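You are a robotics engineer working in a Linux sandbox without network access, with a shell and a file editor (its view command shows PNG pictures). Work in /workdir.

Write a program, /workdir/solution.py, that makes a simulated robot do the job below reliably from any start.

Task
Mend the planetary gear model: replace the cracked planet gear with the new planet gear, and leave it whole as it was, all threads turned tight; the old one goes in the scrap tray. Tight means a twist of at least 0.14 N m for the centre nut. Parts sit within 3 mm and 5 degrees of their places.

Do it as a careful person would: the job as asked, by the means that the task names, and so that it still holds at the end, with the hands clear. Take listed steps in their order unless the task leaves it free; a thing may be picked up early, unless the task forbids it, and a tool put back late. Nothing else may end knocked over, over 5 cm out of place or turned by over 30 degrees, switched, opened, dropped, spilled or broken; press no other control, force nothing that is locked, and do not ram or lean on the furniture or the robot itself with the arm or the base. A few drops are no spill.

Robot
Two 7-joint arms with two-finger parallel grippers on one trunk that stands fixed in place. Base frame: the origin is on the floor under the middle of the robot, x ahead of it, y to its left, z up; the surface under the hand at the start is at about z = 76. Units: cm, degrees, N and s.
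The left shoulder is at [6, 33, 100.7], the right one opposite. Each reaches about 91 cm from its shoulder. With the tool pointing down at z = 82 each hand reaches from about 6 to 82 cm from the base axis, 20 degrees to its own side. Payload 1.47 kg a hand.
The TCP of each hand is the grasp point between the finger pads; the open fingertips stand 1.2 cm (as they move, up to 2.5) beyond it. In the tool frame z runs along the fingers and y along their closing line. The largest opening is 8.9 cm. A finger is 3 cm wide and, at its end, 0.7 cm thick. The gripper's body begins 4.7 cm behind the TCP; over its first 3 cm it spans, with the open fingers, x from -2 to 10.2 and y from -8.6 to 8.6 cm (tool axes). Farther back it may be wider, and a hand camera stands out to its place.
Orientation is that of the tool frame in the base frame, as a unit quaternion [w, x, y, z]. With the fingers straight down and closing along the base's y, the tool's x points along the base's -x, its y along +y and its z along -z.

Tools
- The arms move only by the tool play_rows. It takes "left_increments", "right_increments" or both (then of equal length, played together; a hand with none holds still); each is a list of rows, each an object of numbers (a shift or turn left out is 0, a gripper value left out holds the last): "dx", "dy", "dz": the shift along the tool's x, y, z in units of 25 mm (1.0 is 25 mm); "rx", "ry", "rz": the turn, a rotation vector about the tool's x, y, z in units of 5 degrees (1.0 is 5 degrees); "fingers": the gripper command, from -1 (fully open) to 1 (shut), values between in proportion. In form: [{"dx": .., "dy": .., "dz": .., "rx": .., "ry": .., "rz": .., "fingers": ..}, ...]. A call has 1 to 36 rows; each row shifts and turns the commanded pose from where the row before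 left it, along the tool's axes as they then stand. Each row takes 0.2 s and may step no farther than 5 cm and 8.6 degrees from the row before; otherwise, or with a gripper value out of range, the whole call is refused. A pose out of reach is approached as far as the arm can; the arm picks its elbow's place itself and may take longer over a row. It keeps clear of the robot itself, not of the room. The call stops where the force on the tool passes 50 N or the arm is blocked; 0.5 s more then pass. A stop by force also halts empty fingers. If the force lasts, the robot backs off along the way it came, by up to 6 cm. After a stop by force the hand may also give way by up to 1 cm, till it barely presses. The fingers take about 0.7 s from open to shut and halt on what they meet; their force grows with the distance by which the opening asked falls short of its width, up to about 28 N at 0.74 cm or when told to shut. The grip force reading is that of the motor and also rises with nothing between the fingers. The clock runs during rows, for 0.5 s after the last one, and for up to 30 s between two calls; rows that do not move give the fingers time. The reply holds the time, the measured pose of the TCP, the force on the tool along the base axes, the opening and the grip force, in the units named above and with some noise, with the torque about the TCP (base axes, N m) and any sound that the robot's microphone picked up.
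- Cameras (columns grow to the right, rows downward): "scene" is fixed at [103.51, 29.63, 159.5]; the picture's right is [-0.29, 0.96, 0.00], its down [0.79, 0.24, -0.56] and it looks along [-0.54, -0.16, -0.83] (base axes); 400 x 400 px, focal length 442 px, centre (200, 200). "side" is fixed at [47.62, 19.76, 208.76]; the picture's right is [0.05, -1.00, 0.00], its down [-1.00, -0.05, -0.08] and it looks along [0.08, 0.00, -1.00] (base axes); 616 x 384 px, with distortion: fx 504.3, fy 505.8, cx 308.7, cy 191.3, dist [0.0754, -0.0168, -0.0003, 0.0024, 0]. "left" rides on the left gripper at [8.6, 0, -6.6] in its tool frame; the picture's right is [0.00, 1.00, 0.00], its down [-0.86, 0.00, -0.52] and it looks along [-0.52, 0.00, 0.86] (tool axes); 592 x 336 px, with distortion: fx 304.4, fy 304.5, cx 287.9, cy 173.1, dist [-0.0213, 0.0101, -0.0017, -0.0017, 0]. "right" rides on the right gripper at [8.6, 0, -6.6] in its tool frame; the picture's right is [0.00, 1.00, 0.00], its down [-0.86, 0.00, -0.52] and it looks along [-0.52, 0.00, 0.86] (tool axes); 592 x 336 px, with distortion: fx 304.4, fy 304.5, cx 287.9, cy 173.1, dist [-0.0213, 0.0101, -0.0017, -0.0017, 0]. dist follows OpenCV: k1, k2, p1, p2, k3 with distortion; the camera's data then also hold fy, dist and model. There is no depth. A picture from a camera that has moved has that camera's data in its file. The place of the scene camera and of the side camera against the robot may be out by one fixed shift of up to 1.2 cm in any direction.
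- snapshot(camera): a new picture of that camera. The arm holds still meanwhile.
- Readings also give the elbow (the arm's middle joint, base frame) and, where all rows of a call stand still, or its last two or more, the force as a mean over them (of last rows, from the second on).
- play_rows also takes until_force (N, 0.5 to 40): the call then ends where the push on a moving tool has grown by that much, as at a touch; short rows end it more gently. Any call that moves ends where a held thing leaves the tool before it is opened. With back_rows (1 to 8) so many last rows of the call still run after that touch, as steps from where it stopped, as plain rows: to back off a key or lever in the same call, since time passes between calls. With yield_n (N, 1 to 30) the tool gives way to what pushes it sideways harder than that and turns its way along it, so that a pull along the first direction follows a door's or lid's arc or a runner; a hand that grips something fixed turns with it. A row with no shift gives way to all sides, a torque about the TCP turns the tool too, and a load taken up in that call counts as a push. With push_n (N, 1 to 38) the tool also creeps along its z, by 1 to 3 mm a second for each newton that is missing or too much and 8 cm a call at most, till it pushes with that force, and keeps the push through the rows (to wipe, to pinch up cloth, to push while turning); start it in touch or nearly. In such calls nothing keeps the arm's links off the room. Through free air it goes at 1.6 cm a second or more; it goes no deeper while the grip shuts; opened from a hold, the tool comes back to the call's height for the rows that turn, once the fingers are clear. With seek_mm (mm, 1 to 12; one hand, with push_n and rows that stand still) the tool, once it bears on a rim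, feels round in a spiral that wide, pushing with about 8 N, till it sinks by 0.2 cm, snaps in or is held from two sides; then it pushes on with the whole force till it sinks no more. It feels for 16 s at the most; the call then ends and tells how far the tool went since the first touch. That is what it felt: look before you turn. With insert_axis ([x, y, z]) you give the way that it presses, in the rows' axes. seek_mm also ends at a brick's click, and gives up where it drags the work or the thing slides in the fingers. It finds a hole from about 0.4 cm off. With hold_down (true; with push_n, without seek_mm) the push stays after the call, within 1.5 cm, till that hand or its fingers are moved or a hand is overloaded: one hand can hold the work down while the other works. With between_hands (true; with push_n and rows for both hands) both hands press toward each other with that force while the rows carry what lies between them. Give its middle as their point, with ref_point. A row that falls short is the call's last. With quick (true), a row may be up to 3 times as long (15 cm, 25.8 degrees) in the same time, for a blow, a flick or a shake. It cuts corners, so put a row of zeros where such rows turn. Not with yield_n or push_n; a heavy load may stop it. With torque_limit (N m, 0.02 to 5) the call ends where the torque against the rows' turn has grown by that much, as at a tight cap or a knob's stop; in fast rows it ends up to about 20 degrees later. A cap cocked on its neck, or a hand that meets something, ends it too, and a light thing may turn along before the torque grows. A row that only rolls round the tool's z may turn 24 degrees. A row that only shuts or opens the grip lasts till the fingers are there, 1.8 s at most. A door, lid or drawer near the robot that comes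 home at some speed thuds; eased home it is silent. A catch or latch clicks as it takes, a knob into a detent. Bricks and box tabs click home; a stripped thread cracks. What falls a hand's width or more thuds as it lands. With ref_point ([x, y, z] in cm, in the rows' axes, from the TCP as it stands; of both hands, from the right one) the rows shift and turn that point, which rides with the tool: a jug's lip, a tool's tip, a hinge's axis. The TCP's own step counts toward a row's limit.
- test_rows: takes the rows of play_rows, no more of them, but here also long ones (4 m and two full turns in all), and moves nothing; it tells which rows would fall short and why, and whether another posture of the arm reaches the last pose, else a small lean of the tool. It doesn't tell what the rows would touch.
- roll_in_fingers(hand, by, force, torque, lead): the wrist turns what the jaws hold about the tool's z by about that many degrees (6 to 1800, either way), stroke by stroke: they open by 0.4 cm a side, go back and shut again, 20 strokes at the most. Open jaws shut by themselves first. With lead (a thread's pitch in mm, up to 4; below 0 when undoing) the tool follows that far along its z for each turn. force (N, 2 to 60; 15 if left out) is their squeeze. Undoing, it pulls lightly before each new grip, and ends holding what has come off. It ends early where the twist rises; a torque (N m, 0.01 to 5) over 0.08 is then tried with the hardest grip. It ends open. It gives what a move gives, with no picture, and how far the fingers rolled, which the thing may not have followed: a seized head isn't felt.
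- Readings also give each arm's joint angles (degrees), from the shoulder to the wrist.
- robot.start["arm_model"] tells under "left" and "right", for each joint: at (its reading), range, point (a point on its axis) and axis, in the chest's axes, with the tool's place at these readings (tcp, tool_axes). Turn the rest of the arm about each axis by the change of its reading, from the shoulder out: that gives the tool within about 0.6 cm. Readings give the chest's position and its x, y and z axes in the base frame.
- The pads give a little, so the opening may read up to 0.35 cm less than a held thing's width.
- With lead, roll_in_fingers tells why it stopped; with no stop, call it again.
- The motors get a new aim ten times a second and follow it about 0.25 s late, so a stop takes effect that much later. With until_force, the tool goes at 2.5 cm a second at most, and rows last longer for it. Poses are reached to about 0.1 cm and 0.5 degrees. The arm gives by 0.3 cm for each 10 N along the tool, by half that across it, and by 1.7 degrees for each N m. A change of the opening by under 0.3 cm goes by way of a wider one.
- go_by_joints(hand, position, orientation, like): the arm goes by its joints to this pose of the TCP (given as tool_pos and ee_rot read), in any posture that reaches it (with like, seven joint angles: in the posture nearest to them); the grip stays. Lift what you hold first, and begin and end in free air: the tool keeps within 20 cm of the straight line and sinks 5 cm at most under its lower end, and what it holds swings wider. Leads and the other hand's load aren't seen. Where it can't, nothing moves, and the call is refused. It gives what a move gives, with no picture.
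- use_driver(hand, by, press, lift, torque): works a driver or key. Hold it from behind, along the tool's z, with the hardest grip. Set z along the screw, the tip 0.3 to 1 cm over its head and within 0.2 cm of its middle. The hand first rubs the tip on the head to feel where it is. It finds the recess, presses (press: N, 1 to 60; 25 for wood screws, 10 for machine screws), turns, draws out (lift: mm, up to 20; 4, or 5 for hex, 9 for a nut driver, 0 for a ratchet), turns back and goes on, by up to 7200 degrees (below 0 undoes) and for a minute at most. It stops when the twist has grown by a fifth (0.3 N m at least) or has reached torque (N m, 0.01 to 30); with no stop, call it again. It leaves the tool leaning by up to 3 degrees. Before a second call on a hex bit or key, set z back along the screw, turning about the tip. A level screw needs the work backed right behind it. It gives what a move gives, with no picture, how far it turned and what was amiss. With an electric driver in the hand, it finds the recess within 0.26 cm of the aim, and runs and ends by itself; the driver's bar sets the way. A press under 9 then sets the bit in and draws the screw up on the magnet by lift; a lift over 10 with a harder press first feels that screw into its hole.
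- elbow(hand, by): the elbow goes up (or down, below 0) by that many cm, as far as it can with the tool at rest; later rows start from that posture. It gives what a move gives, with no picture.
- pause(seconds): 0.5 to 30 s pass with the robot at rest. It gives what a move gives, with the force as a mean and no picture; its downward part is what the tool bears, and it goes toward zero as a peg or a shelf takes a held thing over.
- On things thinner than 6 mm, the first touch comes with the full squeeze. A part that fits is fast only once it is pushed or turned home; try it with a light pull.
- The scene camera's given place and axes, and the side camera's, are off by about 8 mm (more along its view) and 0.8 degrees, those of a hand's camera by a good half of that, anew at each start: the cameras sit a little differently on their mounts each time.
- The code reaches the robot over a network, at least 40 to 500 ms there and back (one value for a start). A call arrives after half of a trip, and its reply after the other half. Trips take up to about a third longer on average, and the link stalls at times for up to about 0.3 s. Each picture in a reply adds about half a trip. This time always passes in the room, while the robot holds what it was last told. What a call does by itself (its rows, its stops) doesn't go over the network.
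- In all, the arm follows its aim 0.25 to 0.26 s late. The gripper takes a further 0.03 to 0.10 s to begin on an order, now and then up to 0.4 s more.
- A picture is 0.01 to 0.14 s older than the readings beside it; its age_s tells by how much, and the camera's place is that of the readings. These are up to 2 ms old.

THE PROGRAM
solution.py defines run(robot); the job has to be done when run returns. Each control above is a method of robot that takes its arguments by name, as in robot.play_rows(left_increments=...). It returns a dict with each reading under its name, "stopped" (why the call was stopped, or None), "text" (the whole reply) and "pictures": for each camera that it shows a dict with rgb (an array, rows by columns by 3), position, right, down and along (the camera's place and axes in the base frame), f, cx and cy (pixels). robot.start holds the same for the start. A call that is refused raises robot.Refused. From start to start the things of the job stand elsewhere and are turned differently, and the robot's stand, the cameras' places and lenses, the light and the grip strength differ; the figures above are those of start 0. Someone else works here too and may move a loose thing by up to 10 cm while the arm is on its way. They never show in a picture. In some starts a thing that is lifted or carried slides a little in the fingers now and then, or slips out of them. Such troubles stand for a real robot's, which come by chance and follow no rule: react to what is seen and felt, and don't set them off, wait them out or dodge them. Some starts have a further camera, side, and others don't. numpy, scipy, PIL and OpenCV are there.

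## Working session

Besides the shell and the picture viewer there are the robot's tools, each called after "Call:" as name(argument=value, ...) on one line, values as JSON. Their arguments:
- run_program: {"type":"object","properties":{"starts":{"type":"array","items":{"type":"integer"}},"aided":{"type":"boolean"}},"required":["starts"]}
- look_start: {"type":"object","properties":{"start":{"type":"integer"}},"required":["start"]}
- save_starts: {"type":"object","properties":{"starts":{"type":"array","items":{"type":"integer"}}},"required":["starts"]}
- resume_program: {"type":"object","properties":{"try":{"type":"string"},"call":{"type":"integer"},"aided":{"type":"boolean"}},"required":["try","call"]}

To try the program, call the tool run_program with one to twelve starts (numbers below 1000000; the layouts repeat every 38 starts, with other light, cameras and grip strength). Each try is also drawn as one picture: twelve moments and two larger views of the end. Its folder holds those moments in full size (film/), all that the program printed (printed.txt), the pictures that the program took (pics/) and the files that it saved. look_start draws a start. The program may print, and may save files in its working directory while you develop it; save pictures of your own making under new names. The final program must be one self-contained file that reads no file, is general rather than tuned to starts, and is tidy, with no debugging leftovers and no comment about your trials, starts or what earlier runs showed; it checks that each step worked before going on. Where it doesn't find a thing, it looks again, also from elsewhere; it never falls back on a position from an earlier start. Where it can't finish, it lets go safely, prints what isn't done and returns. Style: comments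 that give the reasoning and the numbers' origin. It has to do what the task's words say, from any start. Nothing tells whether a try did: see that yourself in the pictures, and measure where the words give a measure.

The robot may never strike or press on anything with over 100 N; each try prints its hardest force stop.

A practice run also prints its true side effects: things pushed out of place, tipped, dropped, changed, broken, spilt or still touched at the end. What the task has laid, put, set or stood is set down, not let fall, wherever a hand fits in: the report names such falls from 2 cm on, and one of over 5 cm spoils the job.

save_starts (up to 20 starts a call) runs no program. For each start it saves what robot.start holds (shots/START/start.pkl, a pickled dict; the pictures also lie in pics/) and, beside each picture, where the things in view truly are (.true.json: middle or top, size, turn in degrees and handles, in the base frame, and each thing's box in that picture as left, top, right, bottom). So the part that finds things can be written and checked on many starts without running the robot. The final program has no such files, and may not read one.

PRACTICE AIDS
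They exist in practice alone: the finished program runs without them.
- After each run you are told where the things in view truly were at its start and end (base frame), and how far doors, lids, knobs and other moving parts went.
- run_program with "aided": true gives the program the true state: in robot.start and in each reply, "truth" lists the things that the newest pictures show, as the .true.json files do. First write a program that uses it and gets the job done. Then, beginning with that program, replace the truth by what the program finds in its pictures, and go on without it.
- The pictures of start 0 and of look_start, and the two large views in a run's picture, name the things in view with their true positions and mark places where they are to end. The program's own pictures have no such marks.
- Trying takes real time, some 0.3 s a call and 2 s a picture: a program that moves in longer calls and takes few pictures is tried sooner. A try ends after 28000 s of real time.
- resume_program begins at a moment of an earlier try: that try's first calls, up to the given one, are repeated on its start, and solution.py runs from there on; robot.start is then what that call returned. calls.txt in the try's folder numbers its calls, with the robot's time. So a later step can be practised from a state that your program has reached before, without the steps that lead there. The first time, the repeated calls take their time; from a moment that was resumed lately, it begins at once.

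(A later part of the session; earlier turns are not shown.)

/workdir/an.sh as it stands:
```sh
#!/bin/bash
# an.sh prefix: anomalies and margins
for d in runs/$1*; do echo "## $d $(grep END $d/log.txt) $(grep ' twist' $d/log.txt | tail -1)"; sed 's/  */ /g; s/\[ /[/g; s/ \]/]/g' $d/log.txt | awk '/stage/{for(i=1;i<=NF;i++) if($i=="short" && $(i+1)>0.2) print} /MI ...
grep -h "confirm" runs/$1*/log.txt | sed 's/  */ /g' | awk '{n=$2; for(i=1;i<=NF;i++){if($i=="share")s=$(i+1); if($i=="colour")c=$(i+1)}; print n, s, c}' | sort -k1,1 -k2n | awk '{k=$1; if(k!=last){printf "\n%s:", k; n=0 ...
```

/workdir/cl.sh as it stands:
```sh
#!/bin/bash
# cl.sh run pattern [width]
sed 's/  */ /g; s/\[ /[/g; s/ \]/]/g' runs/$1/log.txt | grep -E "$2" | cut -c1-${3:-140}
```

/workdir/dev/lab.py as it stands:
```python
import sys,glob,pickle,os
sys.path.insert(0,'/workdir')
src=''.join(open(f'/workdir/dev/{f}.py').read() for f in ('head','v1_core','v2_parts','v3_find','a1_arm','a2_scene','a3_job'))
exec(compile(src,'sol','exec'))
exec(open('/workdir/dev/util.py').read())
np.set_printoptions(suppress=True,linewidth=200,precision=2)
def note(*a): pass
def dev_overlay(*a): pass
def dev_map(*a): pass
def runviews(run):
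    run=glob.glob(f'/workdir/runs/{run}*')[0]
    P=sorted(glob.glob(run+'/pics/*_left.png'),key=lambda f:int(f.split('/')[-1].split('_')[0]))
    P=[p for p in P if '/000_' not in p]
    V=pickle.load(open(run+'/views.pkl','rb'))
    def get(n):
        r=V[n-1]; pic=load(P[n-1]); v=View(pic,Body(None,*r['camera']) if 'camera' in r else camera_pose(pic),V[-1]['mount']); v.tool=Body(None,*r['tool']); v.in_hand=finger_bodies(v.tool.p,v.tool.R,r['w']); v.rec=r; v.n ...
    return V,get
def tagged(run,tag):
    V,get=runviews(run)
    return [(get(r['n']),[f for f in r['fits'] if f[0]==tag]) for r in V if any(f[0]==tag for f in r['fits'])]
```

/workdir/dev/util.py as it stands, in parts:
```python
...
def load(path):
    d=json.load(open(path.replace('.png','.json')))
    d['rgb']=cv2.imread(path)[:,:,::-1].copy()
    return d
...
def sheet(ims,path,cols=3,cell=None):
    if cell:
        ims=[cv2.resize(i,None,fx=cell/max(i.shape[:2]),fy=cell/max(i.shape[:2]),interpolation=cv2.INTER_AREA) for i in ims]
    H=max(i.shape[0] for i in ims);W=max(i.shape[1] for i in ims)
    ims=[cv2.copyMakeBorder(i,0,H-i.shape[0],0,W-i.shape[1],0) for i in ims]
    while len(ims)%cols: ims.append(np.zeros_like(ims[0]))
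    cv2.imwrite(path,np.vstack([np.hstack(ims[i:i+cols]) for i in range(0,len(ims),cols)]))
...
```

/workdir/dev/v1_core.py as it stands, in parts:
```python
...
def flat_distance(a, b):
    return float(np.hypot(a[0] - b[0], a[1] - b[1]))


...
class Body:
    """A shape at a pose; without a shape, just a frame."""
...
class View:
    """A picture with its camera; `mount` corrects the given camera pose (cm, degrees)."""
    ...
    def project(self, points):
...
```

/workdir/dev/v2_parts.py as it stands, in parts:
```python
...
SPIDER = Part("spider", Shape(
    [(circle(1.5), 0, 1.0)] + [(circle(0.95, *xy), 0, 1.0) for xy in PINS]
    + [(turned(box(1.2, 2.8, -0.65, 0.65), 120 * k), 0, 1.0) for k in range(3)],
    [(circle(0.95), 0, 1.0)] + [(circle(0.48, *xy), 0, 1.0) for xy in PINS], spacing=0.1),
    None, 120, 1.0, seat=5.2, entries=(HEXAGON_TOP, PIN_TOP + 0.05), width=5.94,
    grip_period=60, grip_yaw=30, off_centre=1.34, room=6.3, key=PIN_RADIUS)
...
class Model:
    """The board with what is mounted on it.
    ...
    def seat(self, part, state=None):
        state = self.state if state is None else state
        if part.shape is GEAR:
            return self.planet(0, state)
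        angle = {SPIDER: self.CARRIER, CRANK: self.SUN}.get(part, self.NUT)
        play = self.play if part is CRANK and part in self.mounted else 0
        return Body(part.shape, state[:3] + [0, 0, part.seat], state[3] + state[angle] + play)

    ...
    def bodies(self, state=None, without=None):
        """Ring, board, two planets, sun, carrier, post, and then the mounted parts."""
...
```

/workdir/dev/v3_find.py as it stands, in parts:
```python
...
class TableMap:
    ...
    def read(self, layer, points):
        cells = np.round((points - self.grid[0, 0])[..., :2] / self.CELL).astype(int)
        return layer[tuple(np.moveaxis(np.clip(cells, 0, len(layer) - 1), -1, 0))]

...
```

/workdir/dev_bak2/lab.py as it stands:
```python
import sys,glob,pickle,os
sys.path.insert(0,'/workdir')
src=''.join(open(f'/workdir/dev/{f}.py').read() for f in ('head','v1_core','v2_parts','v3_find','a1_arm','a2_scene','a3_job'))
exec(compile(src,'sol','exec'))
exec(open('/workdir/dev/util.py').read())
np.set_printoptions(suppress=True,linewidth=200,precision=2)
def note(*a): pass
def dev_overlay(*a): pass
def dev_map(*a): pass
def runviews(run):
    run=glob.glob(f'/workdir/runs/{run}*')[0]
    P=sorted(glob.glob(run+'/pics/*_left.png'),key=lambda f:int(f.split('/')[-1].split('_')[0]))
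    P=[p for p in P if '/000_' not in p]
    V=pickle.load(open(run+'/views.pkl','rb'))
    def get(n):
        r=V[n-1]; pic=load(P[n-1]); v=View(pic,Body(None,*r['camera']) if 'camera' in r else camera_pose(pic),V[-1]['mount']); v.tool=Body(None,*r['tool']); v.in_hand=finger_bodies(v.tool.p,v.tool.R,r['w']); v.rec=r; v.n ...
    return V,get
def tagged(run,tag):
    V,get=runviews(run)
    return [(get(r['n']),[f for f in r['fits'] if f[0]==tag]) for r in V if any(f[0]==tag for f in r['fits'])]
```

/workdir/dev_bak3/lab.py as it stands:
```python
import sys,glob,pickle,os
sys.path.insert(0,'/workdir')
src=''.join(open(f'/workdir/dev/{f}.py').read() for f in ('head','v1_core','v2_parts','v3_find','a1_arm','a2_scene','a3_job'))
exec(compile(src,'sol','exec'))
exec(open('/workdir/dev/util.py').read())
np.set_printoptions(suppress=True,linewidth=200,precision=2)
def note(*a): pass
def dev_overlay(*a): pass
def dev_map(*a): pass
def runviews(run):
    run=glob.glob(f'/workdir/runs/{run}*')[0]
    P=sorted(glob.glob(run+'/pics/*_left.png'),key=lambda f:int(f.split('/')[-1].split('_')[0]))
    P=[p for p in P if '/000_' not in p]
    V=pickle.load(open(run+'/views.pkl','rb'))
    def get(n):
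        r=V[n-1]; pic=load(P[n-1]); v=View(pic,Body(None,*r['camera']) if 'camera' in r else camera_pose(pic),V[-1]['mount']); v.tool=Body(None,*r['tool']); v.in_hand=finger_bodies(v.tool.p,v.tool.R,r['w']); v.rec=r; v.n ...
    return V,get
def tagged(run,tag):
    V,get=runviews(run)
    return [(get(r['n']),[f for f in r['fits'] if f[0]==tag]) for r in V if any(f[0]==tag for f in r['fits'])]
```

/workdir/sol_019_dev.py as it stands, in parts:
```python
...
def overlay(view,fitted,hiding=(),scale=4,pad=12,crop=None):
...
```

```bash
cd /workdir; ls runs/027_start35 2>/dev/null | head; ./cl.sh 027_start35 . | tail -12; ./an.sh 027 | grep -v "torque grew"; ./cl.sh 026_start22 "spider" | head -30
```

```text
log.txt
map013.png
map014.png
map020.png
map024.png
map028.png
map033.png
map038.png
map043.png
map048.png
 stage sun crank 1 [-0.06 -0. -0.] short 1.2 off(tool) [0.06 0.03] F [-0.2 0.6 -0.8]
 settled 3 [0. 0. -0.05]
 stage sun crank 1 [0. 0. 0.12] short 1.23 off(tool) [-0.02 -0.02] F [1. 0. -1.]
 settled 2 [-0.01 0.01 -0.05]
 stage sun crank 1 [-0. -0. -0.12] short 1.19 off(tool) [0.07 -0.01] F [-0.3 -0.1 -0.3]
 settled 1 [0. -0.01 -0.01]
 stage sun crank 1 [0. 0.12 0.] short 1.27 off(tool) [-0.05 -0.08] F [1.8 1.2 -1.4]
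 settled 0 [-0.01 -0.01 -0.06]
 stage sun crank 1 [-0. -0.12 -0.] short 1.21 off(tool) [0.1 0.04] F [-0.1 0.3 -0.4]
 settled 5 [0.01 0.06 0.05]
 stage sun crank 1 [0.12 0. 0.] short 1.24 off(tool) [0.09 -0.03] F [-0.9 0.7 -1.]
 settled 5 [-0.01 -0.01 -0.02]
## runs/027_start28 END t 994.2 cpu 161 pictures 63    twist 152.2 0.333
## runs/027_start29 END t 1107.2 cpu 161 pictures 63    twist 146.5 0.273
## runs/027_start31 END t 994.2 cpu 163 pictures 65    twist 156.4 0.232
MISHAP screwing the nut on the fingers missed the centre nut
## runs/027_start32 END t 1219.2 cpu 162 pictures 64    twist 140.9 0.308
 stage sun crank 1 [0. 0. 0.] short 1.1 off(tool) [0.08 0.02] F [-0.3 -0.1 0.]
 stage sun crank 1 [0. 0. 0.] short 1.1 off(tool) [0.06 -0.] F [-0.1 -0.5 -0.4]
 stage sun crank 1 [0. 0. 0.06] short 1.13 off(tool) [0.03 -0.03] F [0.3 -0.5 -0.3]
 stage sun crank 1 [-0. -0. -0.06] short 1.08 off(tool) [0.03 -0.] F [1.5 0.5 -0.8]
## runs/027_start33 END t 1126.0 cpu 166 pictures 67    twist 142.6 0.338
MISHAP putting the new planet gear on the fingers missed the new planet gear
 STOP 548.3 OUT OF REACH ['left hand out of reach, approached as far as the arm can: row 2 (row 2: the arm is stretched; short '] [63.8 -7.69 90.99] w
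MISHAP putting the new planet gear on the left hand was stopped
## runs/027_start34 END t 1001.1 cpu 164 pictures 67    twist 155.4 0.23
MISHAP putting the spider on the spider has slid in the fingers
## runs/027_start35  
 stage sun crank 1 [0. 0. 0.] short 1.19 off(tool) [0.04 0.] F [-0.5 -1.5 -0.2]
 stage sun crank 1 [0. 0. 0.] short 1.19 off(tool) [0.06 -0.] F [-1.4 -0.4 -0.7]
 stage sun crank 1 [0. 0. 0.06] short 1.19 off(tool) [-0. 0.] F [0.6 0.2 -1.7]
 stage sun crank 1 [-0. -0. -0.06] short 1.2 off(tool) [0.05 0.03] F [0. 0. 0.5]
 stage sun crank 1 [0. 0.06 0.] short 1.18 off(tool) [0.01 0.] F [0.1 -1.5 -1.1]
 stage sun crank 1 [-0. -0.06 -0.] short 1.21 off(tool) [0.09 0.02] F [-0.8 0.2 -0.2]
 stage sun crank 1 [0.06 0. 0.] short 1.17 off(tool) [0.03 -0.04] F [0.6 -0.4 0.1]
 stage sun crank 1 [-0.06 -0. -0.] short 1.19 off(tool) [0.02 -0.01] F [-0.3 -2.7 -0.7]
 stage sun crank 1 [0. 0. 0.12] short 1.16 off(tool) [0.06 -0.06] F [-0.5 0.2 -1.]
 stage sun crank 1 [-0. -0. -0.12] short 1.17 off(tool) [0.06 -0.02] F [0.2 -0.6 -0.8]
 stage sun crank 1 [0. 0.12 0.] short 1.2 off(tool) [0. -0.08] F [1.2 0.6 -0.7]
 stage sun crank 1 [-0. -0.12 -0.] short 1.18 off(tool) [0.05 -0.] F [1. -1. -0.3]
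 stage sun crank 1 [0.12 0. 0.] short 1.26 off(tool) [0.09 -0.12] F [-0.6 0.4 -1.3]
 stage sun crank 1 [-0.12 -0. -0.] short 1.32 off(tool) [-0.06 0.08] F [-0.5 -0.5 -0.2]
 stage sun crank 1 [0. 0. 0.18] short 1.18 off(tool) [0.07 -0.02] F [0.3 0.4 -0.3]
 stage sun crank 1 [-0. -0. -0.18] short 1.15 off(tool) [0.04 0.01] F [1. -1. -0.6]
 stage sun crank 1 [0. 0.18 0.] short 1.25 off(tool) [-0.07 -0.06] F [1.9 0.5 -0.8]
 stage sun crank 1 [-0. -0.18 -0.] short 1.31 off(tool) [0.17 0.13] F [-0.1 -0.9 -0.7]
 stage sun crank 1 [0.18 0. 0.] short 1.25 off(tool) [0.18 -0.04] F [1.1 0.1 -0.4]
 stage sun crank 1 [-0.18 -0. -0.] short 1.31 off(tool) [-0.23 0.02] F [0.1 1.3 -0.3]
MISHAP putting the sun crank on the sun crank does not go on
 stage sun crank 1 [0. 0. 0.] short 1.19 off(tool) [0.04 -0.01] F [-0.9 -0.7 0.5]
 stage sun crank 1 [0. 0. 0.] short 1.18 off(tool) [0.03 0.02] F [0.1 0.3 -1.3]
 stage sun crank 1 [0. 0. 0.06] short 1.19 off(tool) [0.02 0.02] F [-0.5 0.1 0.8]
 stage sun crank 1 [-0. -0. -0.06] short 1.24 off(tool) [-0.06 -0.01] F [2.4 -1.4 -0.8]
 stage sun crank 1 [0. 0.06 0.] short 1.2 off(tool) [-0.02 0.] F [0.5 0.3 -1.1]
 stage sun crank 1 [-0. -0.06 -0.] short 1.24 off(tool) [0.08 0.07] F [0.7 -0.7 -1.]
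 stage sun crank 1 [0.06 0. 0.] short 1.18 off(tool) [0.05 -0.03] F [-0.1 0.7 0.1]
 stage sun crank 1 [-0.06 -0. -0.] short 1.18 off(tool) [-0.02 0.03] F [-0.1 -0.3 -0.4]
 stage sun crank 1 [0. 0. 0.12] short 1.17 off(tool) [0.01 0.03] F [0.7 0. -0.5]
 stage sun crank 1 [-0. -0. -0.12] short 1.17 off(tool) [0.03 -0.03] F [-0.7 0.9 -1.]
 stage sun crank 1 [0. 0.12 0.] short 1.26 off(tool) [-0.1 -0.06] F [3.9 1.1 -0.5]
 stage sun crank 1 [-0. -0.12 -0.] short 1.2 off(tool) [0.04 0.02] F [-1. -0.2 -0.8]
 stage sun crank 1 [0.12 0. 0.] short 1.25 off(tool) [0.11 -0.07] F [-0.8 1. 0.2]
 stage sun crank 1 [-0.12 -0. -0.] short 1.26 off(tool) [-0.05 0.05] F [4.5 -1.1 -0.9]
 stage sun crank 1 [0. 0. 0.18] short 1.17 off(tool) [0.01 -0.] F [1.4 -0.3 -0.5]
 stage sun crank 1 [-0. -0. -0.18] short 1.17 off(tool) [0.01 0.] F [-0.3 0.7 -0.5]
 stage sun crank 1 [0. 0.18 0.] short 1.19 off(tool) [-0.01 -0.04] F [-0.6 -0.2 0.3]
 stage sun crank 1 [-0. -0.18 -0.] short 1.33 off(tool) [0.12 0.19] F [-0.1 -0.1 -0.2]
 stage sun crank 1 [0.18 0. 0.] short 1.29 off(tool) [0.2 -0.11] F [0.4 -0.8 -1.]
 stage sun crank 1 [-0.18 -0. -0.] short 1.34 off(tool) [-0.22 0.16] F [0.1 0.9 -0.2]
MISHAP putting the sun crank on the sun crank does not go on
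 stage sun crank 1 [0. 0. 0.] short 1.21 off(tool) [0.07 -0.05] F [-0.8 1.4 0.3]
 stage sun crank 1 [0. 0. 0.] short 1.18 off(tool) [0.07 -0.] F [0.2 0.8 -0.3]
 stage sun crank 1 [0. 0. 0.06] short 1.19 off(tool) [0.04 0.01] F [0.6 0.8 -1.]
 stage sun crank 1 [-0. -0. -0.06] short 1.2 off(tool) [0.01 -0.05] F [1.4 -0.4 -0.9]
 stage sun crank 1 [0. 0.06 0.] short 1.19 off(tool) [0.01 -0.02] F [0.8 -0.8 -0.3]
 stage sun crank 1 [-0. -0.06 -0.] short 1.28 off(tool) [0.11 0.09] F [-1.5 -1.1 -0.7]
 stage sun crank 1 [0.06 0. 0.] short 1.21 off(tool) [0.08 -0.02] F [0.5 0.1 -0.5]
 stage sun crank 1 [-0.06 -0. -0.] short 1.22 off(tool) [-0.02 -0.02] F [2.5 0.1 -0.9]
 stage sun crank 1 [0. 0. 0.12] short 1.19 off(tool) [0.06 -0.02] F [0.5 0.4 -1.7]
 stage sun crank 1 [-0. -0. -0.12] short 1.19 off(tool) [0.05 -0.05] F [0. 0.6 -0.9]
 stage sun crank 1 [0. 0.12 0.] short 1.21 off(tool) [0.01 -0.04] F [1.8 1.8 -0.6]
 stage sun crank 1 [-0. -0.12 -0.] short 1.23 off(tool) [0.03 0.06] F [0. -0.6 -1.1]
 stage sun crank 1 [0.12 0. 0.] short 1.3 off(tool) [0.21 -0.08] F [0.1 0.3 0.7]
 stage sun crank 1 [-0.12 -0. -0.] short 1.22 off(tool) [0.05 0.02] F [-0.3 0.1 -0.8]
 stage sun crank 1 [0. 0. 0.18] short 1.17 off(tool) [0.05 -0.] F [-0.3 -0.6 0.]
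 stage sun crank 1 [-0. -0. -0.18] short 1.16 off(tool) [0.04 -0.03] F [0.3 -0.7 -0.3]
 stage sun crank 1 [0. 0.18 0.] short 1.34 off(tool) [-0.1 -0.1] F [-0.2 0.6 -0.7]
 stage sun crank 1 [-0. -0.18 -0.] short 1.33 off(tool) [0.12 0.15] F [0.3 0.7 -1.3]
 stage sun crank 1 [0.18 0. 0.] short 1.23 off(tool) [0.11 -0.05] F [0.3 -0.5 0.4]
 stage sun crank 1 [-0.18 -0. -0.] short 1.34 off(tool) [-0.12 0.13] F [1.6 -0.2 0.7]
MISHAP putting the sun crank on the sun crank does not go on
 stage sun crank 1 [0. 0. 0.] short 1.22 off(tool) [0. -0.01] F [2. 0.2 -1.6]
 stage sun crank 1 [0. 0. 0.] short 1.22 off(tool) [-0.01 0.01] F [3.3 0.7 -0.6]
 stage sun crank 1 [0. 0. 0.06] short 1.21 off(tool) [0.01 0.03] F [1.5 -1.9 0.6]
 stage sun crank 1 [-0. -0. -0.06] short 1.19 off(tool) [0.01 -0.] F [1.7 -0.3 -1.6]
 stage sun crank 1 [0. 0.06 0.] short 1.24 off(tool) [0.01 -0.01] F [0.7 1.3 -0.1]
 stage sun crank 1 [-0. -0.06 -0.] short 1.19 off(tool) [0.06 -0.02] F [0.7 -0.7 -0.1]
 stage sun crank 1 [0.06 0. 0.] short 1.2 off(tool) [0.05 -0.01] F [1.6 0.4 -1.2]
 stage sun crank 1 [-0.06 -0. -0.] short 1.2 off(tool) [0.06 0.03] F [-0.2 0.6 -0.8]
 stage sun crank 1 [0. 0. 0.12] short 1.23 off(tool) [-0.02 -0.02] F [1. 0. -1.]
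 stage sun crank 1 [-0. -0. -0.12] short 1.19 off(tool) [0.07 -0.01] F [-0.3 -0.1 -0.3]
 stage sun crank 1 [0. 0.12 0.] short 1.27 off(tool) [-0.05 -0.08] F [1.8 1.2 -1.4]
 stage sun crank 1 [-0. -0.12 -0.] short 1.21 off(tool) [0.1 0.04] F [-0.1 0.3 -0.4]
 stage sun crank 1 [0.12 0. 0.] short 1.24 off(tool) [0.09 -0.03] F [-0.9 0.7 -1.]
## runs/027_start36 END t 998.9 cpu 161 pictures 63    twist 151.3 0.299
 stage new planet gear 1 [0. 0. 0.] short 1.13 off(tool) [-0.06 -0.15] F [0.1 0.2 -0.4]
## runs/027_start37 END t 1129.2 cpu 161 pictures 63    twist 148.3 0.308
 stage new planet gear 1 [0. 0. 0.] short 1.04 off(tool) [-0.01 -0.06] F [0. 0.1 0.2]
 stage new planet gear 1 [0. 0. 0.] short 1.03 off(tool) [-0.01 -0.06] F [0.2 -0.3 0.3]
 stage new planet gear 1 [0. 0. 0.06] short 1.07 off(tool) [0. -0.07] F [-0.7 0.6 -0.4]
 stage sun crank 1 [0. 0. 0.] short 1.06 off(tool) [0.05 0.] F [0.1 0.3 0.8]
 stage sun crank 1 [0. 0. 0.] short 1.14 off(tool) [0.11 -0.04] F [-0.7 -0.6 -0.7]
 stage sun crank 1 [0. 0. 0.06] short 1.08 off(tool) [0.01 -0.01] F [-0.1 0.3 -0.3]
 stage sun crank 1 [-0. -0. -0.06] short 1.08 off(tool) [0.02 -0.01] F [-0.9 -0.3 -0.5]
 stage crank collar 0 [0. 0. 0.] short 1.22 off(tool) [0.02 0.02] F [-1.8 -1. -0.8]

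centre: 0.16/0.57 0.65/0.81 0.7/0.79 0.73/0.82 0.73/0.83 0.74/0.82
cracked: 0.75/0.96 0.75/0.97 0.76/0.98 0.77/1.0 0.78/0.98 0.78/1.0
crank: 0.66/0.92 0.68/0.92 0.71/0.93 0.73/0.92 0.73/0.93 0.74/0.92
gear: 0.64/0.85 0.65/0.85 0.67/0.81 0.69/0.84 0.69/0.84 0.69/0.85
new: 0.75/1.0 0.77/1.0 0.77/1.0 0.78/1.0 0.8/1.0 0.8/1.0
scrap: 0.42/0.9 0.56/0.88 0.56/0.94 0.57/0.88 0.58/0.87 0.6/0.89
spider: 0.59/1.0 0.63/1.0 0.64/1.0 0.65/1.0 0.65/1.0 0.66/1.0
sun: 0.66/0.99 0.69/0.99 0.7/0.98 0.7/0.98 0.7/1.0 0.71/1.0
===== taking the spider off t 402.8
 confirm spider [66.71 16.04 81.17] -88.6 tilt 0.4 share 0.93 colour 0.99
 confirm spider [60.02 -1.79 75.99] 30.6 tilt 0.0 share 0.67 colour 1.0
===== putting the spider on t 548.6
 confirm spider [60. -1.79 75.99] 30.9 tilt 0.0 share 0.75 colour 1.0
MISHAP putting the spider on the fingers missed the spider
 confirm spider [63.03 -5.37 75.99] 23.4 tilt 0.0 share 0.19 colour 1.0
 confirm spider [68.15 4.26 75.99] 35.5 tilt 0.0 share 0.16 colour 0.99
 confirm spider [62.34 5.62 78.09] 82.9 tilt 0.0 share 0.19 colour 0.99
 confirm spider [60.35 -11.55 75.99] 52.6 tilt 0.0 share 0.14 colour 1.0
 sighting spider [65.8 -10. 76.] 0.98
 confirm spider [65.77 -9.9 75.99] 39.5 tilt 0.0 share 0.7 colour 1.0
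 stage spider 0 [0. 0. 0.] short 0.07 off(tool) [0.23 0.06] F [0.3 -0.7 -0.2]
 stage spider 1 [0. 0. 0.] short 0.13 off(tool) [0.02 0.03] F [-0.2 -0.3 -3.1]
 confirm spider [66.72 16.02 81.16] -89.2 tilt 0.4 share 0.94 colour 0.99
```

```bash
cd /workdir; ./cl.sh 027_start35 "=====|model|grasp|slide|confirm|MISHAP|survey|touch|park" 150 | grep -v "scrap tray\|gear model" | cut -c1-140 | tail -62; ls runs/027_start35/pics 2>/dev/null | wc -l; ls runs/027_start35 | grep -v "^o\|map"
```

```text
 touch 0.03
 confirm crank collar [48.06 25.11 76.02] 0.1 tilt 0.0 share 0.91 colour 0.97
===== taking the sun crank off t 371.7
 model [61.78 15.96 76.02 -89.94 0.01 -0.12 59.92 2.13] [0.77 0.96 0.78 0.84 0.69 0.71 0.58 0.93 0.89 0.62]
 confirm sun crank [61.78 15.96 82.54] -30.3 tilt 1.7 share 0.77 colour 0.99
 grasp [-0.04 0.01 2.75] share 0.91 tilt 3.2 off axis [-0.04 0.03 0.04]
 park [46.8 16.4 76.] 150 [-1. -3.]
 touch -0.1
 confirm sun crank [44.79 17.42 76.02] -30.0 tilt 0.0 share 0.83 colour 1.0
===== taking the spider off t 420.3
 model [61.8 15.93 76.02 -89.94 -0.1 0.07 59.16 2.13] [0.75 0.96 0.72 0.87 0.72 0.74 0.77 0.86 0.96]
 confirm spider [61.8 15.93 81.19] -89.9 tilt 0.4 share 0.95 colour 0.99
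 grasp [0.04 -1.35 2.31] share 0.79 tilt 0.7 off axis [0.01 -0.01 0.03]
 park [53.8 -1.6 76.] 179 [-1. -0.]
 touch 0.02
 confirm spider [53.79 -1.69 76.02] 29.4 tilt 0.0 share 0.69 colour 1.0
===== scrapping the cracked gear t 459.0
 model [61.82 15.93 76.02 -90.08 -0.02 -0.26 59.58 2.13] [0.82 0.85 0.78 0.89 0.76 0.81 0.67 0.84]
 confirm cracked planet gear [61.81 12.55 78.9] -90.1 tilt 0.2 share 0.85 colour 0.97
 grasp [-0.08 0.03 3.78] share 0.63 tilt 0.2 off axis [-0.06 0.15 0.02]
 touch -0.0
 confirm cracked planet gear [72.82 37.81 76.42] 6.8 tilt 0.0 share 0.83 colour 1.0
===== putting the new planet gear on t 516.7
 confirm new planet gear [62.67 -4.05 76.02] 12.5 tilt 0.0 share 0.86 colour 1.0
 grasp [0.06 0. 3.8] share 0.77 tilt 0.0 off axis 
 slide px 0.86 share 0.82 w 1.89
 model [61.82 15.95 76.02 -90.1 -0.23 0.25 58.63 2.13] [0.89 0.89 0.29 0.47 0.28 0.81 0.42]
 model [61.81 15.94 76.02 -90.07 -0.81 1.55 56.05 2.13] [0.92 1. 0.85 0.84 0.79 0.91 0.83]
 confirm new planet gear [61.76 12.57 78.85] -88.7 tilt 0.2 share 0.88 colour 0.99
===== putting the spider on t 566.0
 confirm spider [53.77 -1.71 76.02] 29.6 tilt 0.0 share 0.76 colour 1.0
 grasp [0.07 -1.35 2.41] share 0.67 tilt 0.0 off axis 
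 slide px 0.42 share 0.85 w 5.92
 model [61.82 15.94 76.02 -90.05 -0.9 1.28 55.98 2.13] [0.85 0.77 0.8 0.38 0.64 0.55 0.69 0.88]
 model [61.8 15.95 76.02 -89.99 -0.93 1.27 55.84 2.13] [0.77 0.9 0.69 0.91 0.61 0.74 0.67 0.82]
 confirm spider [61.79 15.93 81.17] -90.9 tilt 0.6 share 0.92 colour 1.0
===== putting the sun crank on t 625.0
 confirm sun crank [44.78 17.39 76.02] -29.9 tilt 0.0 share 0.8 colour 1.0
 grasp [-0.06 0.01 2.68] share 0.72 tilt 0.0 off axis 
 slide px 0.31 share 0.81 w 2.45
 model [61.8 15.94 76.02 -90.12 -0.77 1.32 56.49 2.13] [0.86 0.97 0.78 0.77 0. 0.82 0. 0.84 0.82]
MISHAP putting the sun crank on the sun crank does not go on
 park [46.8 15.9 76.] 146 [-0. 0.]
 touch -0.02
 confirm sun crank [44.76 17.4 76.02] -34.1 tilt 0.0 share 0.82 colour 0.99
 grasp [0.07 -0. 2.71] share 0.72 tilt 0.0 off axis 
 slide px 0.46 share 0.78 w 2.46
 model [61.83 15.93 76.02 -90.14 -0.67 1.31 56.89 2.13] [0.86 0.98 0.77 0.83 0. 0.8 0. 0.78 0.9]
MISHAP putting the sun crank on the sun crank does not go on
 park [64. 30.9 76.] 145 [-0. 1.]
 touch 0.01
 confirm sun crank [62.16 32.18 76.02] -34.0 tilt 0.0 share 0.75 colour 0.99
 grasp [0.1 0. 2.67] share 0.71 tilt 0.0 off axis 
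 slide px 0.35 share 0.81 w 2.47
 model [61.82 15.94 76.02 -90.1 -0.88 1.91 55.87 2.13] [0.84 1. 0.75 0.83 0. 0.81 0. 0.75 0.93]
MISHAP putting the sun crank on the sun crank does not go on
 park [58. -0.8 76.] 145 [-0. 0.]
 touch -0.0
 confirm sun crank [56.22 0.42 76.02] -34.0 tilt 0.0 share 0.87 colour 0.99
 grasp [-0. 0.01 2.63] share 0.71 tilt 0.0 off axis 
 slide px 0.26 share 0.81 w 2.43
 model [61.8 15.95 76.02 -90.14 -0.79 1.38 56.38 2.13] [0.85 0.98 0.75 0.82 0.13 0.82 0. 0.75 0.92]
134
log.txt
pics
printed.txt
solution.py
views.pkl
```

```bash
cd /workdir; cat > /tmp/t.py <<'EOF'
exec(open('/workdir/dev/lab.py').read())
V,get=runviews('027_start35')
for r in V:
    if r['n']>=24: print(r['n'], r['held'], r['tool'][0].round(1), r['state'][3:7].round(1), [f[0] for f in r['fits']]) if flat_distance(r['tool'][0],r['state'][:2])<5 else None
EOF
python /tmp/t.py; sed -n '/^def overlay/,$p' dev/util.py
```

```text
25 None [61.9 15.9 91. ] [-89.9  -0.1  -0.1  59.5] ['sun crank']
26 None [61.8 16.  85.3] [-89.9   0.   -0.1  59.9] ['in hand', 'grasp sun crank']
29 None [61.8 16.  91. ] [-89.9   0.   -0.1  59.9] ['spider']
30 None [61.8 14.6 83.5] [-89.9  -0.1   0.1  59.2] ['in hand', 'grasp spider']
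34 None [61.6 12.5 91. ] [-89.9  -0.1   0.1  59.2] ['cracked planet gear']
35 None [61.7 12.5 82.7] [-90.1  -0.   -0.3  59.6] ['in hand', 'grasp cracked planet gear']
41 new planet gear [62.  12.5 86.8] [-90.1  -0.   -0.3  59.6] ['in hand']
42 None [61.9 12.6 91.1] [-90.1  -0.2   0.3  58.6] ['new planet gear']
46 spider [61.8 14.5 86.6] [-90.1  -0.8   1.6  56.1] ['in hand']
47 None [61.8 16.  91. ] [-90.   -0.9   1.3  56. ] ['spider']
51 sun crank [61.8 15.8 89.4] [-90.   -0.9   1.3  55.8] ['in hand']
55 sun crank [61.8 15.8 89.2] [-90.1  -0.8   1.3  56.5] ['in hand']
59 sun crank [61.6 16.  89.4] [-90.1  -0.7   1.3  56.9] ['in hand']
63 sun crank [61.9 15.9 89.3] [-90.1  -0.9   1.9  55.9] []
def overlay(view,fitted,hiding=(),scale=4,pad=12,crop=None):
    allp=[]
    for b in fitted:
        l,n,k=view.visible_edges(b,[o for o in fitted if o is not b]+list(hiding))
        allp.append((view.project(b.to_base(l)),k))
    P=np.vstack([p for p,_ in allp]+[np.zeros((0,2))])
    if crop is None:
        if len(P)==0: P=np.array([[0,0],view.size-1])
        x0,y0=np.maximum(P.min(0)-pad,0).astype(int); x1,y1=np.minimum(P.max(0)+pad,view.size).astype(int)
    else: x0,y0,x1,y1=crop
    scale=min(scale,900/max(x1-x0,y1-y0))
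    im=view.rgb[y0:y1,x0:x1,::-1].astype(np.uint8)
    im=cv2.resize(im,None,fx=scale,fy=scale,interpolation=cv2.INTER_CUBIC)
    for p,k in allp:
        for q,kk in zip(p,k):
            c=((q-[x0,y0]+0.5)*scale-0.5)
            cv2.circle(im,tuple(np.round(c*16).astype(int)),14,(255,0,255) if kk else (0,255,0),-1,cv2.LINE_AA,4)
    return im
def sheet(ims,path,cols=3,cell=None):
    if cell:
        ims=[cv2.resize(i,None,fx=cell/max(i.shape[:2]),fy=cell/max(i.shape[:2]),interpolation=cv2.INTER_AREA) for i in ims]
    H=max(i.shape[0] for i in ims);W=max(i.shape[1] for i in ims)
    ims=[cv2.copyMakeBorder(i,0,H-i.shape[0],0,W-i.shape[1],0) for i in ims]
    while len(ims)%cols: ims.append(np.zeros_like(ims[0]))
    cv2.imwrite(path,np.vstack([np.hstack(ims[i:i+cols]) for i in range(0,len(ims),cols)]))
CAM_R=np.array([[0,1,0],[-0.856,0,-0.517],[-0.517,0,0.856]]).T
def tool_of(pic):
    A=Rotation.from_matrix(np.array([pic['right'],pic['down'],pic['along']]).T).as_matrix()
    R=A@Rotation.from_matrix(CAM_R).as_matrix().T
    return np.array(pic['position'])-R@[8.6,0,-6.6],R
def mkview(path,w,mount=np.zeros(6)):
    pic=load(path); p,R=tool_of(pic)
    v=View(pic,mount); v.in_hand=finger_bodies(p,R,w); v.tool=Body(None,p,R); v.name=path; return v
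def wall_report(name,items):
    """items: (view, body, others). per wall: outward offset and rim heights"""
    shape=items[0][1].shape; walls=shape.walls; marks=shape.marks; shape.marks=[]
    for wi,wall in enumerate(walls):
        shape.walls=[wall]; A=[];B=[];W=[]
        for v,b,o in items:
            l,n,k=v.visible_edges(b,o)
            if len(l)==0: continue
            px=v.project(b.to_base(l)); off,con=v.nearest_edges(px,n,3)
            idx=np.linalg.norm(l[:,None,:2]-wall[0][None],axis=2).argmin(1)
            d=lambda dl:((v.project(b.to_base(l+dl*1e-2))-px)*n).sum(1)*100
            dz=d(np.array([0,0,1.]))
            A.append(np.c_[d(wall[2][idx]),dz*(abs(l[:,2]-wall[3])<1e-6),dz*(abs(l[:,2]-wall[4])<1e-6)]);B.append(off);W.append(np.clip((con-2)/12,0,1)*np.where(k,0.3,1))
        if not A: continue
        A,B,W=np.vstack(A),np.concatenate(B),np.concatenate(W); x=np.zeros(3)
        for _ in range(10):
            w=W/(1+((A@x-B)/0.6)**2); x=np.linalg.solve((A.T*w)@A+np.eye(3)*20,(A.T*w)@B)
        print(f'{name} wall{wi} n={len(B)} out {x[0]:+.3f} z0 {wall[3]}{x[1]:+.2f}({(A[:,1]!=0).sum()}) z1 {wall[4]}{x[2]:+.2f}({(A[:,2]!=0).sum()}) med|r| {np.median(abs(A@x-B)):.2f}')
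    shape.walls=walls; shape.marks=marks
```

```bash
cd /workdir; cat > /tmp/t.py <<'EOF'
exec(open('/workdir/dev/lab.py').read())
V,get=runviews('027_start35')
ims=[]
for n in (29,34,42,47,51,63):
    v=get(n); st=V[min(n,len(V)-1)]['state'] if n<len(V) else V[-1]['state']
    m=Model(); m.state=st
    sun=m.bodies()[4]
    c=v.project(sun.p+[0,0,6.5]).astype(int)
    crop=(max(c[0]-55,0),max(c[1]-60,0),c[0]+55,min(c[1]+50,336))
    hid=[] if n in (34,42) else [m.seat(SPIDER)]
    if n==63 or n==51: crop=(max(c[0]-80,0),max(c[1]-110,0),c[0]+80,min(c[1]+50,336))
    ims.append(overlay(v,[sun],hid,crop=crop))
sheet(ims,'/tmp/m.png',3,420)
EOF
python /tmp/t.py
```

```text
(no output)
```

View /tmp/m.png

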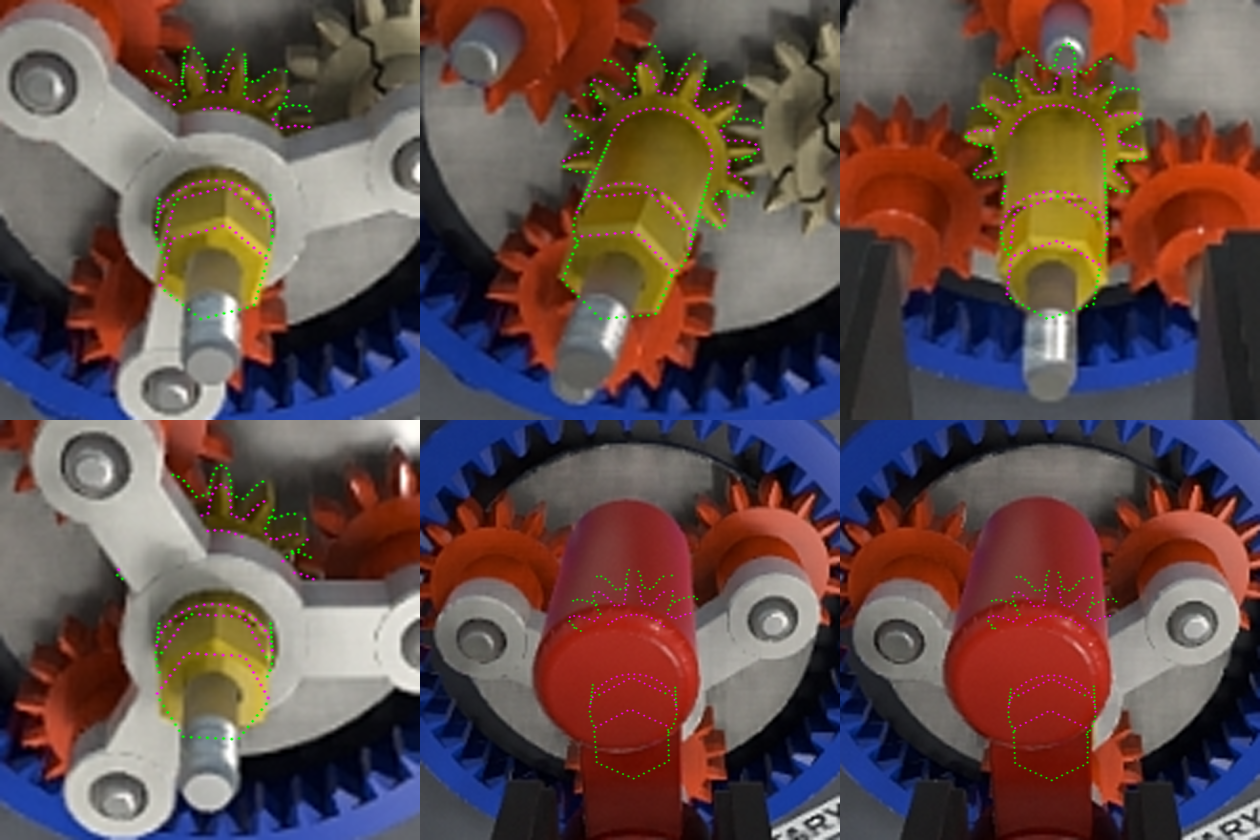

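```bash
cd /workdir; ./cl.sh 027_start35 . 160 | awk '/look 34/{p=1} /look 43/{p=0} p' | grep -v "pose cost\|scrap tray"; cat > /tmp/t.py <<'EOF'
exec(open('/workdir/dev/lab.py').read())
V,get=runviews('027_start35')
ims=[]
for n in (35,39,41):
    v=get(n); st=V[n-1]['state']
    m=Model(); m.state=st
    sun=m.bodies()[4]
    c=v.project(sun.p+[0,0,4]).astype(int); h={35:130,39:40,41:100}[n]
    crop=(max(c[0]-h,0),max(c[1]-h,0),c[0]+h,min(c[1]+h,336))
    ims.append(cv2.resize(overlay(v,m.bodies()[2:5],[],crop=crop,scale=8),(560,560)))
sheet(ims,'/tmp/m.png',3)
EOF
python /tmp/t.py
```

```text
 look 34 t 474.4 [61.6 12.5 91.] yaw 174 lean [0. 0.] w 8.88
 model [61.82 15.93 76.02 -90.08 -0.02 -0.26 59.58 2.13] [0.82 0.85 0.78 0.89 0.76 0.81 0.67 0.84]
 confirm cracked planet gear [61.81 12.55 78.9] -90.1 tilt 0.2 share 0.85 colour 0.97
 settled 5 [-0.09 -0.01 0.04]
grip [61.71 12.54 82.68] 90 [-0. 0.] w 1.88 1.88 F [0.1 -0.1 -1.]
 look 35 t 494.8 [61.7 12.5 82.7] yaw 90 lean [-0. 0.] w 1.88
 grasp [-0.08 0.03 3.78] share 0.63 tilt 0.2 off axis [-0.06 0.15 0.02]
 carry 27.0 2 [15 15 15 11 9 8 8 8 8 8]
 look 36 t 505.8 [72.9 37.6 83.8] yaw 88 lean [-0. 0.] w 1.88
 touch -0.0
 look 37 t 516.7 [72.9 37.8 91.] yaw 89 lean [0. 0.] w 3.13
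 confirm cracked planet gear [72.82 37.81 76.42] 6.8 tilt 0.0 share 0.83 colour 1.0
===== putting the new planet gear on t 516.7
 look 38 t 522.7 [54.1 9.9 109.] yaw 154 lean [-11. -23.] w 8.83
 look 39 t 527.4 [62.6 -4. 91.] yaw 154 lean [0. 0.] w 8.83
 confirm new planet gear [62.67 -4.05 76.02] 12.5 tilt 0.0 share 0.86 colour 1.0
 settled 5 [-0.02 0.03 0.]
grip [62.58 -4.13 79.82] 147 [-0. -0.] w 1.88 1.89 F [0.1 0.2 0.6]
 look 40 t 544.1 [62.6 -4.1 79.8] yaw 147 lean [-0. -0.] w 1.89
 grasp [0.06 0. 3.8] share 0.77 tilt 0.0 off axis 
 carry 17.0 55 [5 6 6 7 10 11]
 look 41 t 551.6 [62. 12.5 86.8] yaw 93 lean [0. 0.] w 1.89
 slide px 0.86 share 0.82 w 1.89
 model [61.82 15.95 76.02 -90.1 -0.23 0.25 58.63 2.13] [0.89 0.89 0.29 0.47 0.28 0.81 0.42]
 settled 1 [0.02 -0.02 0.02]
 stage new planet gear 0 [0. 0. 0.] short -0.05 off(tool) [-0.04 0.02] F [-0.4 -0.6 0.]
 stage new planet gear 1 [0. 0. 0.] short 0.05 off(tool) [0.01 0.01] F [-1.6 -0.8 -0.3]
 look 42 t 566.0 [61.9 12.6 91.1] yaw 93 lean [0. 0.] w 3.15
 model [61.81 15.94 76.02 -90.07 -0.81 1.55 56.05 2.13] [0.92 1. 0.85 0.84 0.79 0.91 0.83]
 confirm new planet gear [61.76 12.57 78.85] -88.7 tilt 0.2 share 0.88 colour 0.99
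===== putting the spider on t 566.0
```

View /tmp/m.png

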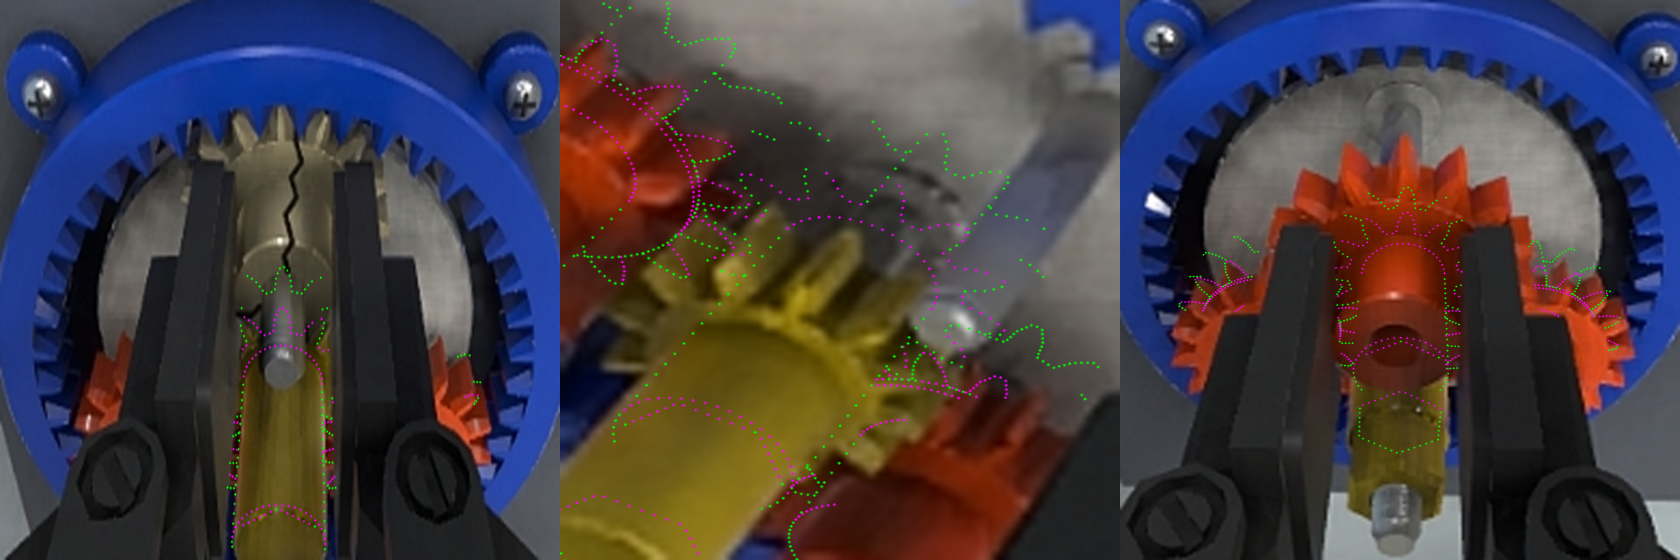

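```bash
cd /workdir; for d in runs/02[3567]*; do echo -n "${d#runs/} "; sed 's/  */ /g; s/\[ /[/g; s/ \]/]/g' $d/log.txt | awk '/===== scrapping/{s=1} s==1&&/grasp/{sub(/.*off axis/,""); printf "%s ", $0; s=2} /===== putting the new/{p=1} p==1&&/ model /{gsub(/[][]/,""); printf "carrier %s sun %s | pl %s %s sun %s", $6,$8,$12,$13,$14; p=2} END{print ""}'; done
```

```text
023_start11  [0.03 -0.07 -0.] carrier 0.6 sun 60.58 | pl 0.94 0.88 sun 0.67
023_start2 
023_start3  [-0.02 -0.01 -0.01] carrier -2.47 sun 57.86 | pl 0.9 0.84 sun 0.6
023_start30  [-0.03 0.06 0.01] carrier 0.77 sun 59.39 | pl 0.94 0.53 sun 0.07
023_start5  [-0.02 0.03 0.01] carrier 0.04 sun 59.15 | pl 0.8 0.89 sun 0.67
023_start7  [-0.06 0.01 0.] carrier -1.29 sun 57.54 | pl 0.84 0.93 sun 0.59
023_start8  [-0.01 0.01 -0.] carrier -0.85 sun 57.43 | pl 0.85 0.91 sun 0.29
023_start9  [-0.01 0. 0.02] carrier -0.43 sun 59.74 | pl 0.94 0.94 sun 0.63
025_start10  [-0.01 -0.05 0.02] carrier 0.17 sun 59.64 | pl 0.89 0.6 sun 0.2
025_start12  [0.01 0.01 -0.01] carrier 1.29 sun 65.3 | pl 0.83 0.91 sun 0.59
025_start13  [0.02 0.02 -0.02] carrier -0.52 sun 57.23 | pl 0.84 0.73 sun 0.53
025_start14  [-0.03 -0.02 -0.01] carrier -0.64 sun 56.34 | pl 0.8 0.74 sun 0.41
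025_start15  [-0.02 0.03 -0.] carrier -2.81 sun 46.55 | pl 0.93 0.81 sun 1.
025_start16  [-0.03 0.02 0.04] carrier -0.29 sun 58.34 | pl 0.95 0.91 sun 0.4
025_start17  [0.01 0.03 0.] carrier -0.16 sun 58.06 | pl 0.92 0.94 sun 0.5
025_start18  [0. 0.05 -0.01] carrier 1.34 sun 65.53 | pl 0.7 0.96 sun 0.6
026_start15  [-0.02 0.04 0.03] carrier 0.79 sun 62.98 | pl 0.92 0.83 sun 0.72
026_start19  [-0.02 -0.02 0.01] carrier -0.01 sun 60.19 | pl 0.84 0.96 sun 0.33
026_start20  [-0.04 -0. 0.02] carrier 0.04 sun 59.52 | pl 0.71 0.86 sun 0.63
026_start21  [0.01 0.07 -0.02] carrier -0.43 sun 58.08 | pl 0.76 0.87 sun 0.62
026_start22  [-0.02 0.13 0.01] carrier 0.33 sun 61.11 | pl 0.92 0.78 sun 0.77
026_start23  [-0.05 0.1 -0.] carrier -0.77 sun 56.46 | pl 0.71 0.71 sun 0.61
026_start24  [-0.01 0. 0.01] carrier -0.2 sun 58.75 | pl 0.81 0.97 sun 0.38
026_start25  [0.03 0.02 0.01] carrier 0.12 sun 60.68 | pl 0.92 0.77 sun 0.44
026_start26  [-0.05 -0.01 0.] carrier 0.82 sun 63.18 | pl 0.92 0.84 sun 0.64
026_start27  [-0.02 -0.03 0.02] carrier -0.24 sun 57.97 | pl 0.89 0.94 sun 0.68
027_start28  [-0.03 0.05 0.] carrier -0.3 sun 58.56 | pl 0.87 0.68 sun 0.6
027_start29  [-0.03 0.02 -0.01] carrier -0.26 sun 58.64 | pl 0.94 0.88 sun 0.58
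027_start31  [-0.01 -0.01 0.01] carrier -0.34 sun 57.9 | pl 0.71 0.9 sun 0.6
027_start32  [-0. -0.03 -0.01] carrier 0.02 sun 60.26 | pl 0.82 0.94 sun 0.33
027_start33  [-0.01 0.03 0.] carrier -0.89 sun 54.98 | pl 0.48 0.89 sun 0.53
027_start34  [-0.02 0. 0.04] carrier -0.24 sun 58.24 | pl 0.91 0.89 sun 0.2
027_start35  [-0.06 0.15 0.02] carrier -0.23 sun 58.63 | pl 0.29 0.47 sun 0.28
027_start36  [0.02 0.03 0.] carrier -0.9 sun 56.04 | pl 0.85 0.84 sun 0.55
027_start37  [-0.04 -0.02 0.] carrier 0.32 sun 61.58 | pl 0.88 0.78 sun 0.55
```

```bash
cd /workdir; cat > /tmp/t.py <<'EOF'
exec(open('/workdir/dev/lab.py').read())
import glob
ims=[]
for d in sorted(glob.glob('/workdir/runs/02[3567]*')):
    name=d.split('/')[-1]
    if not os.path.exists(d+'/views.pkl'): continue
    V=pickle.load(open(d+'/views.pkl','rb'))
    P=sorted([p for p in glob.glob(d+'/pics/*_left.png') if '/000_' not in p],key=lambda f:int(f.split('/')[-1].split('_')[0]))
    c=[r for r in V if r['held']=='new planet gear']
    if not c: continue
    r=c[0]; pic=load(P[r['n']-1]); v=View(pic,Body(None,*r['camera']),V[-1]['mount']); v.tool=Body(None,*r['tool'])
    m=Model(); m.state=V[r['n']]['state']; sun=m.bodies()[4]
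    cc=v.project(sun.p+[0,0,7]).astype(int)
    im=overlay(v,[sun],[],crop=(cc[0]-28,cc[1]-30,cc[0]+28,min(cc[1]+45,336)),scale=3)
    cv2.putText(im,name.replace('_start','/'),(2,12),0,0.45,(255,255,255),1)
    ims.append(im)
sheet(ims,'/tmp/m.png',9)
EOF
python /tmp/t.py
```

```text
(no output)
```

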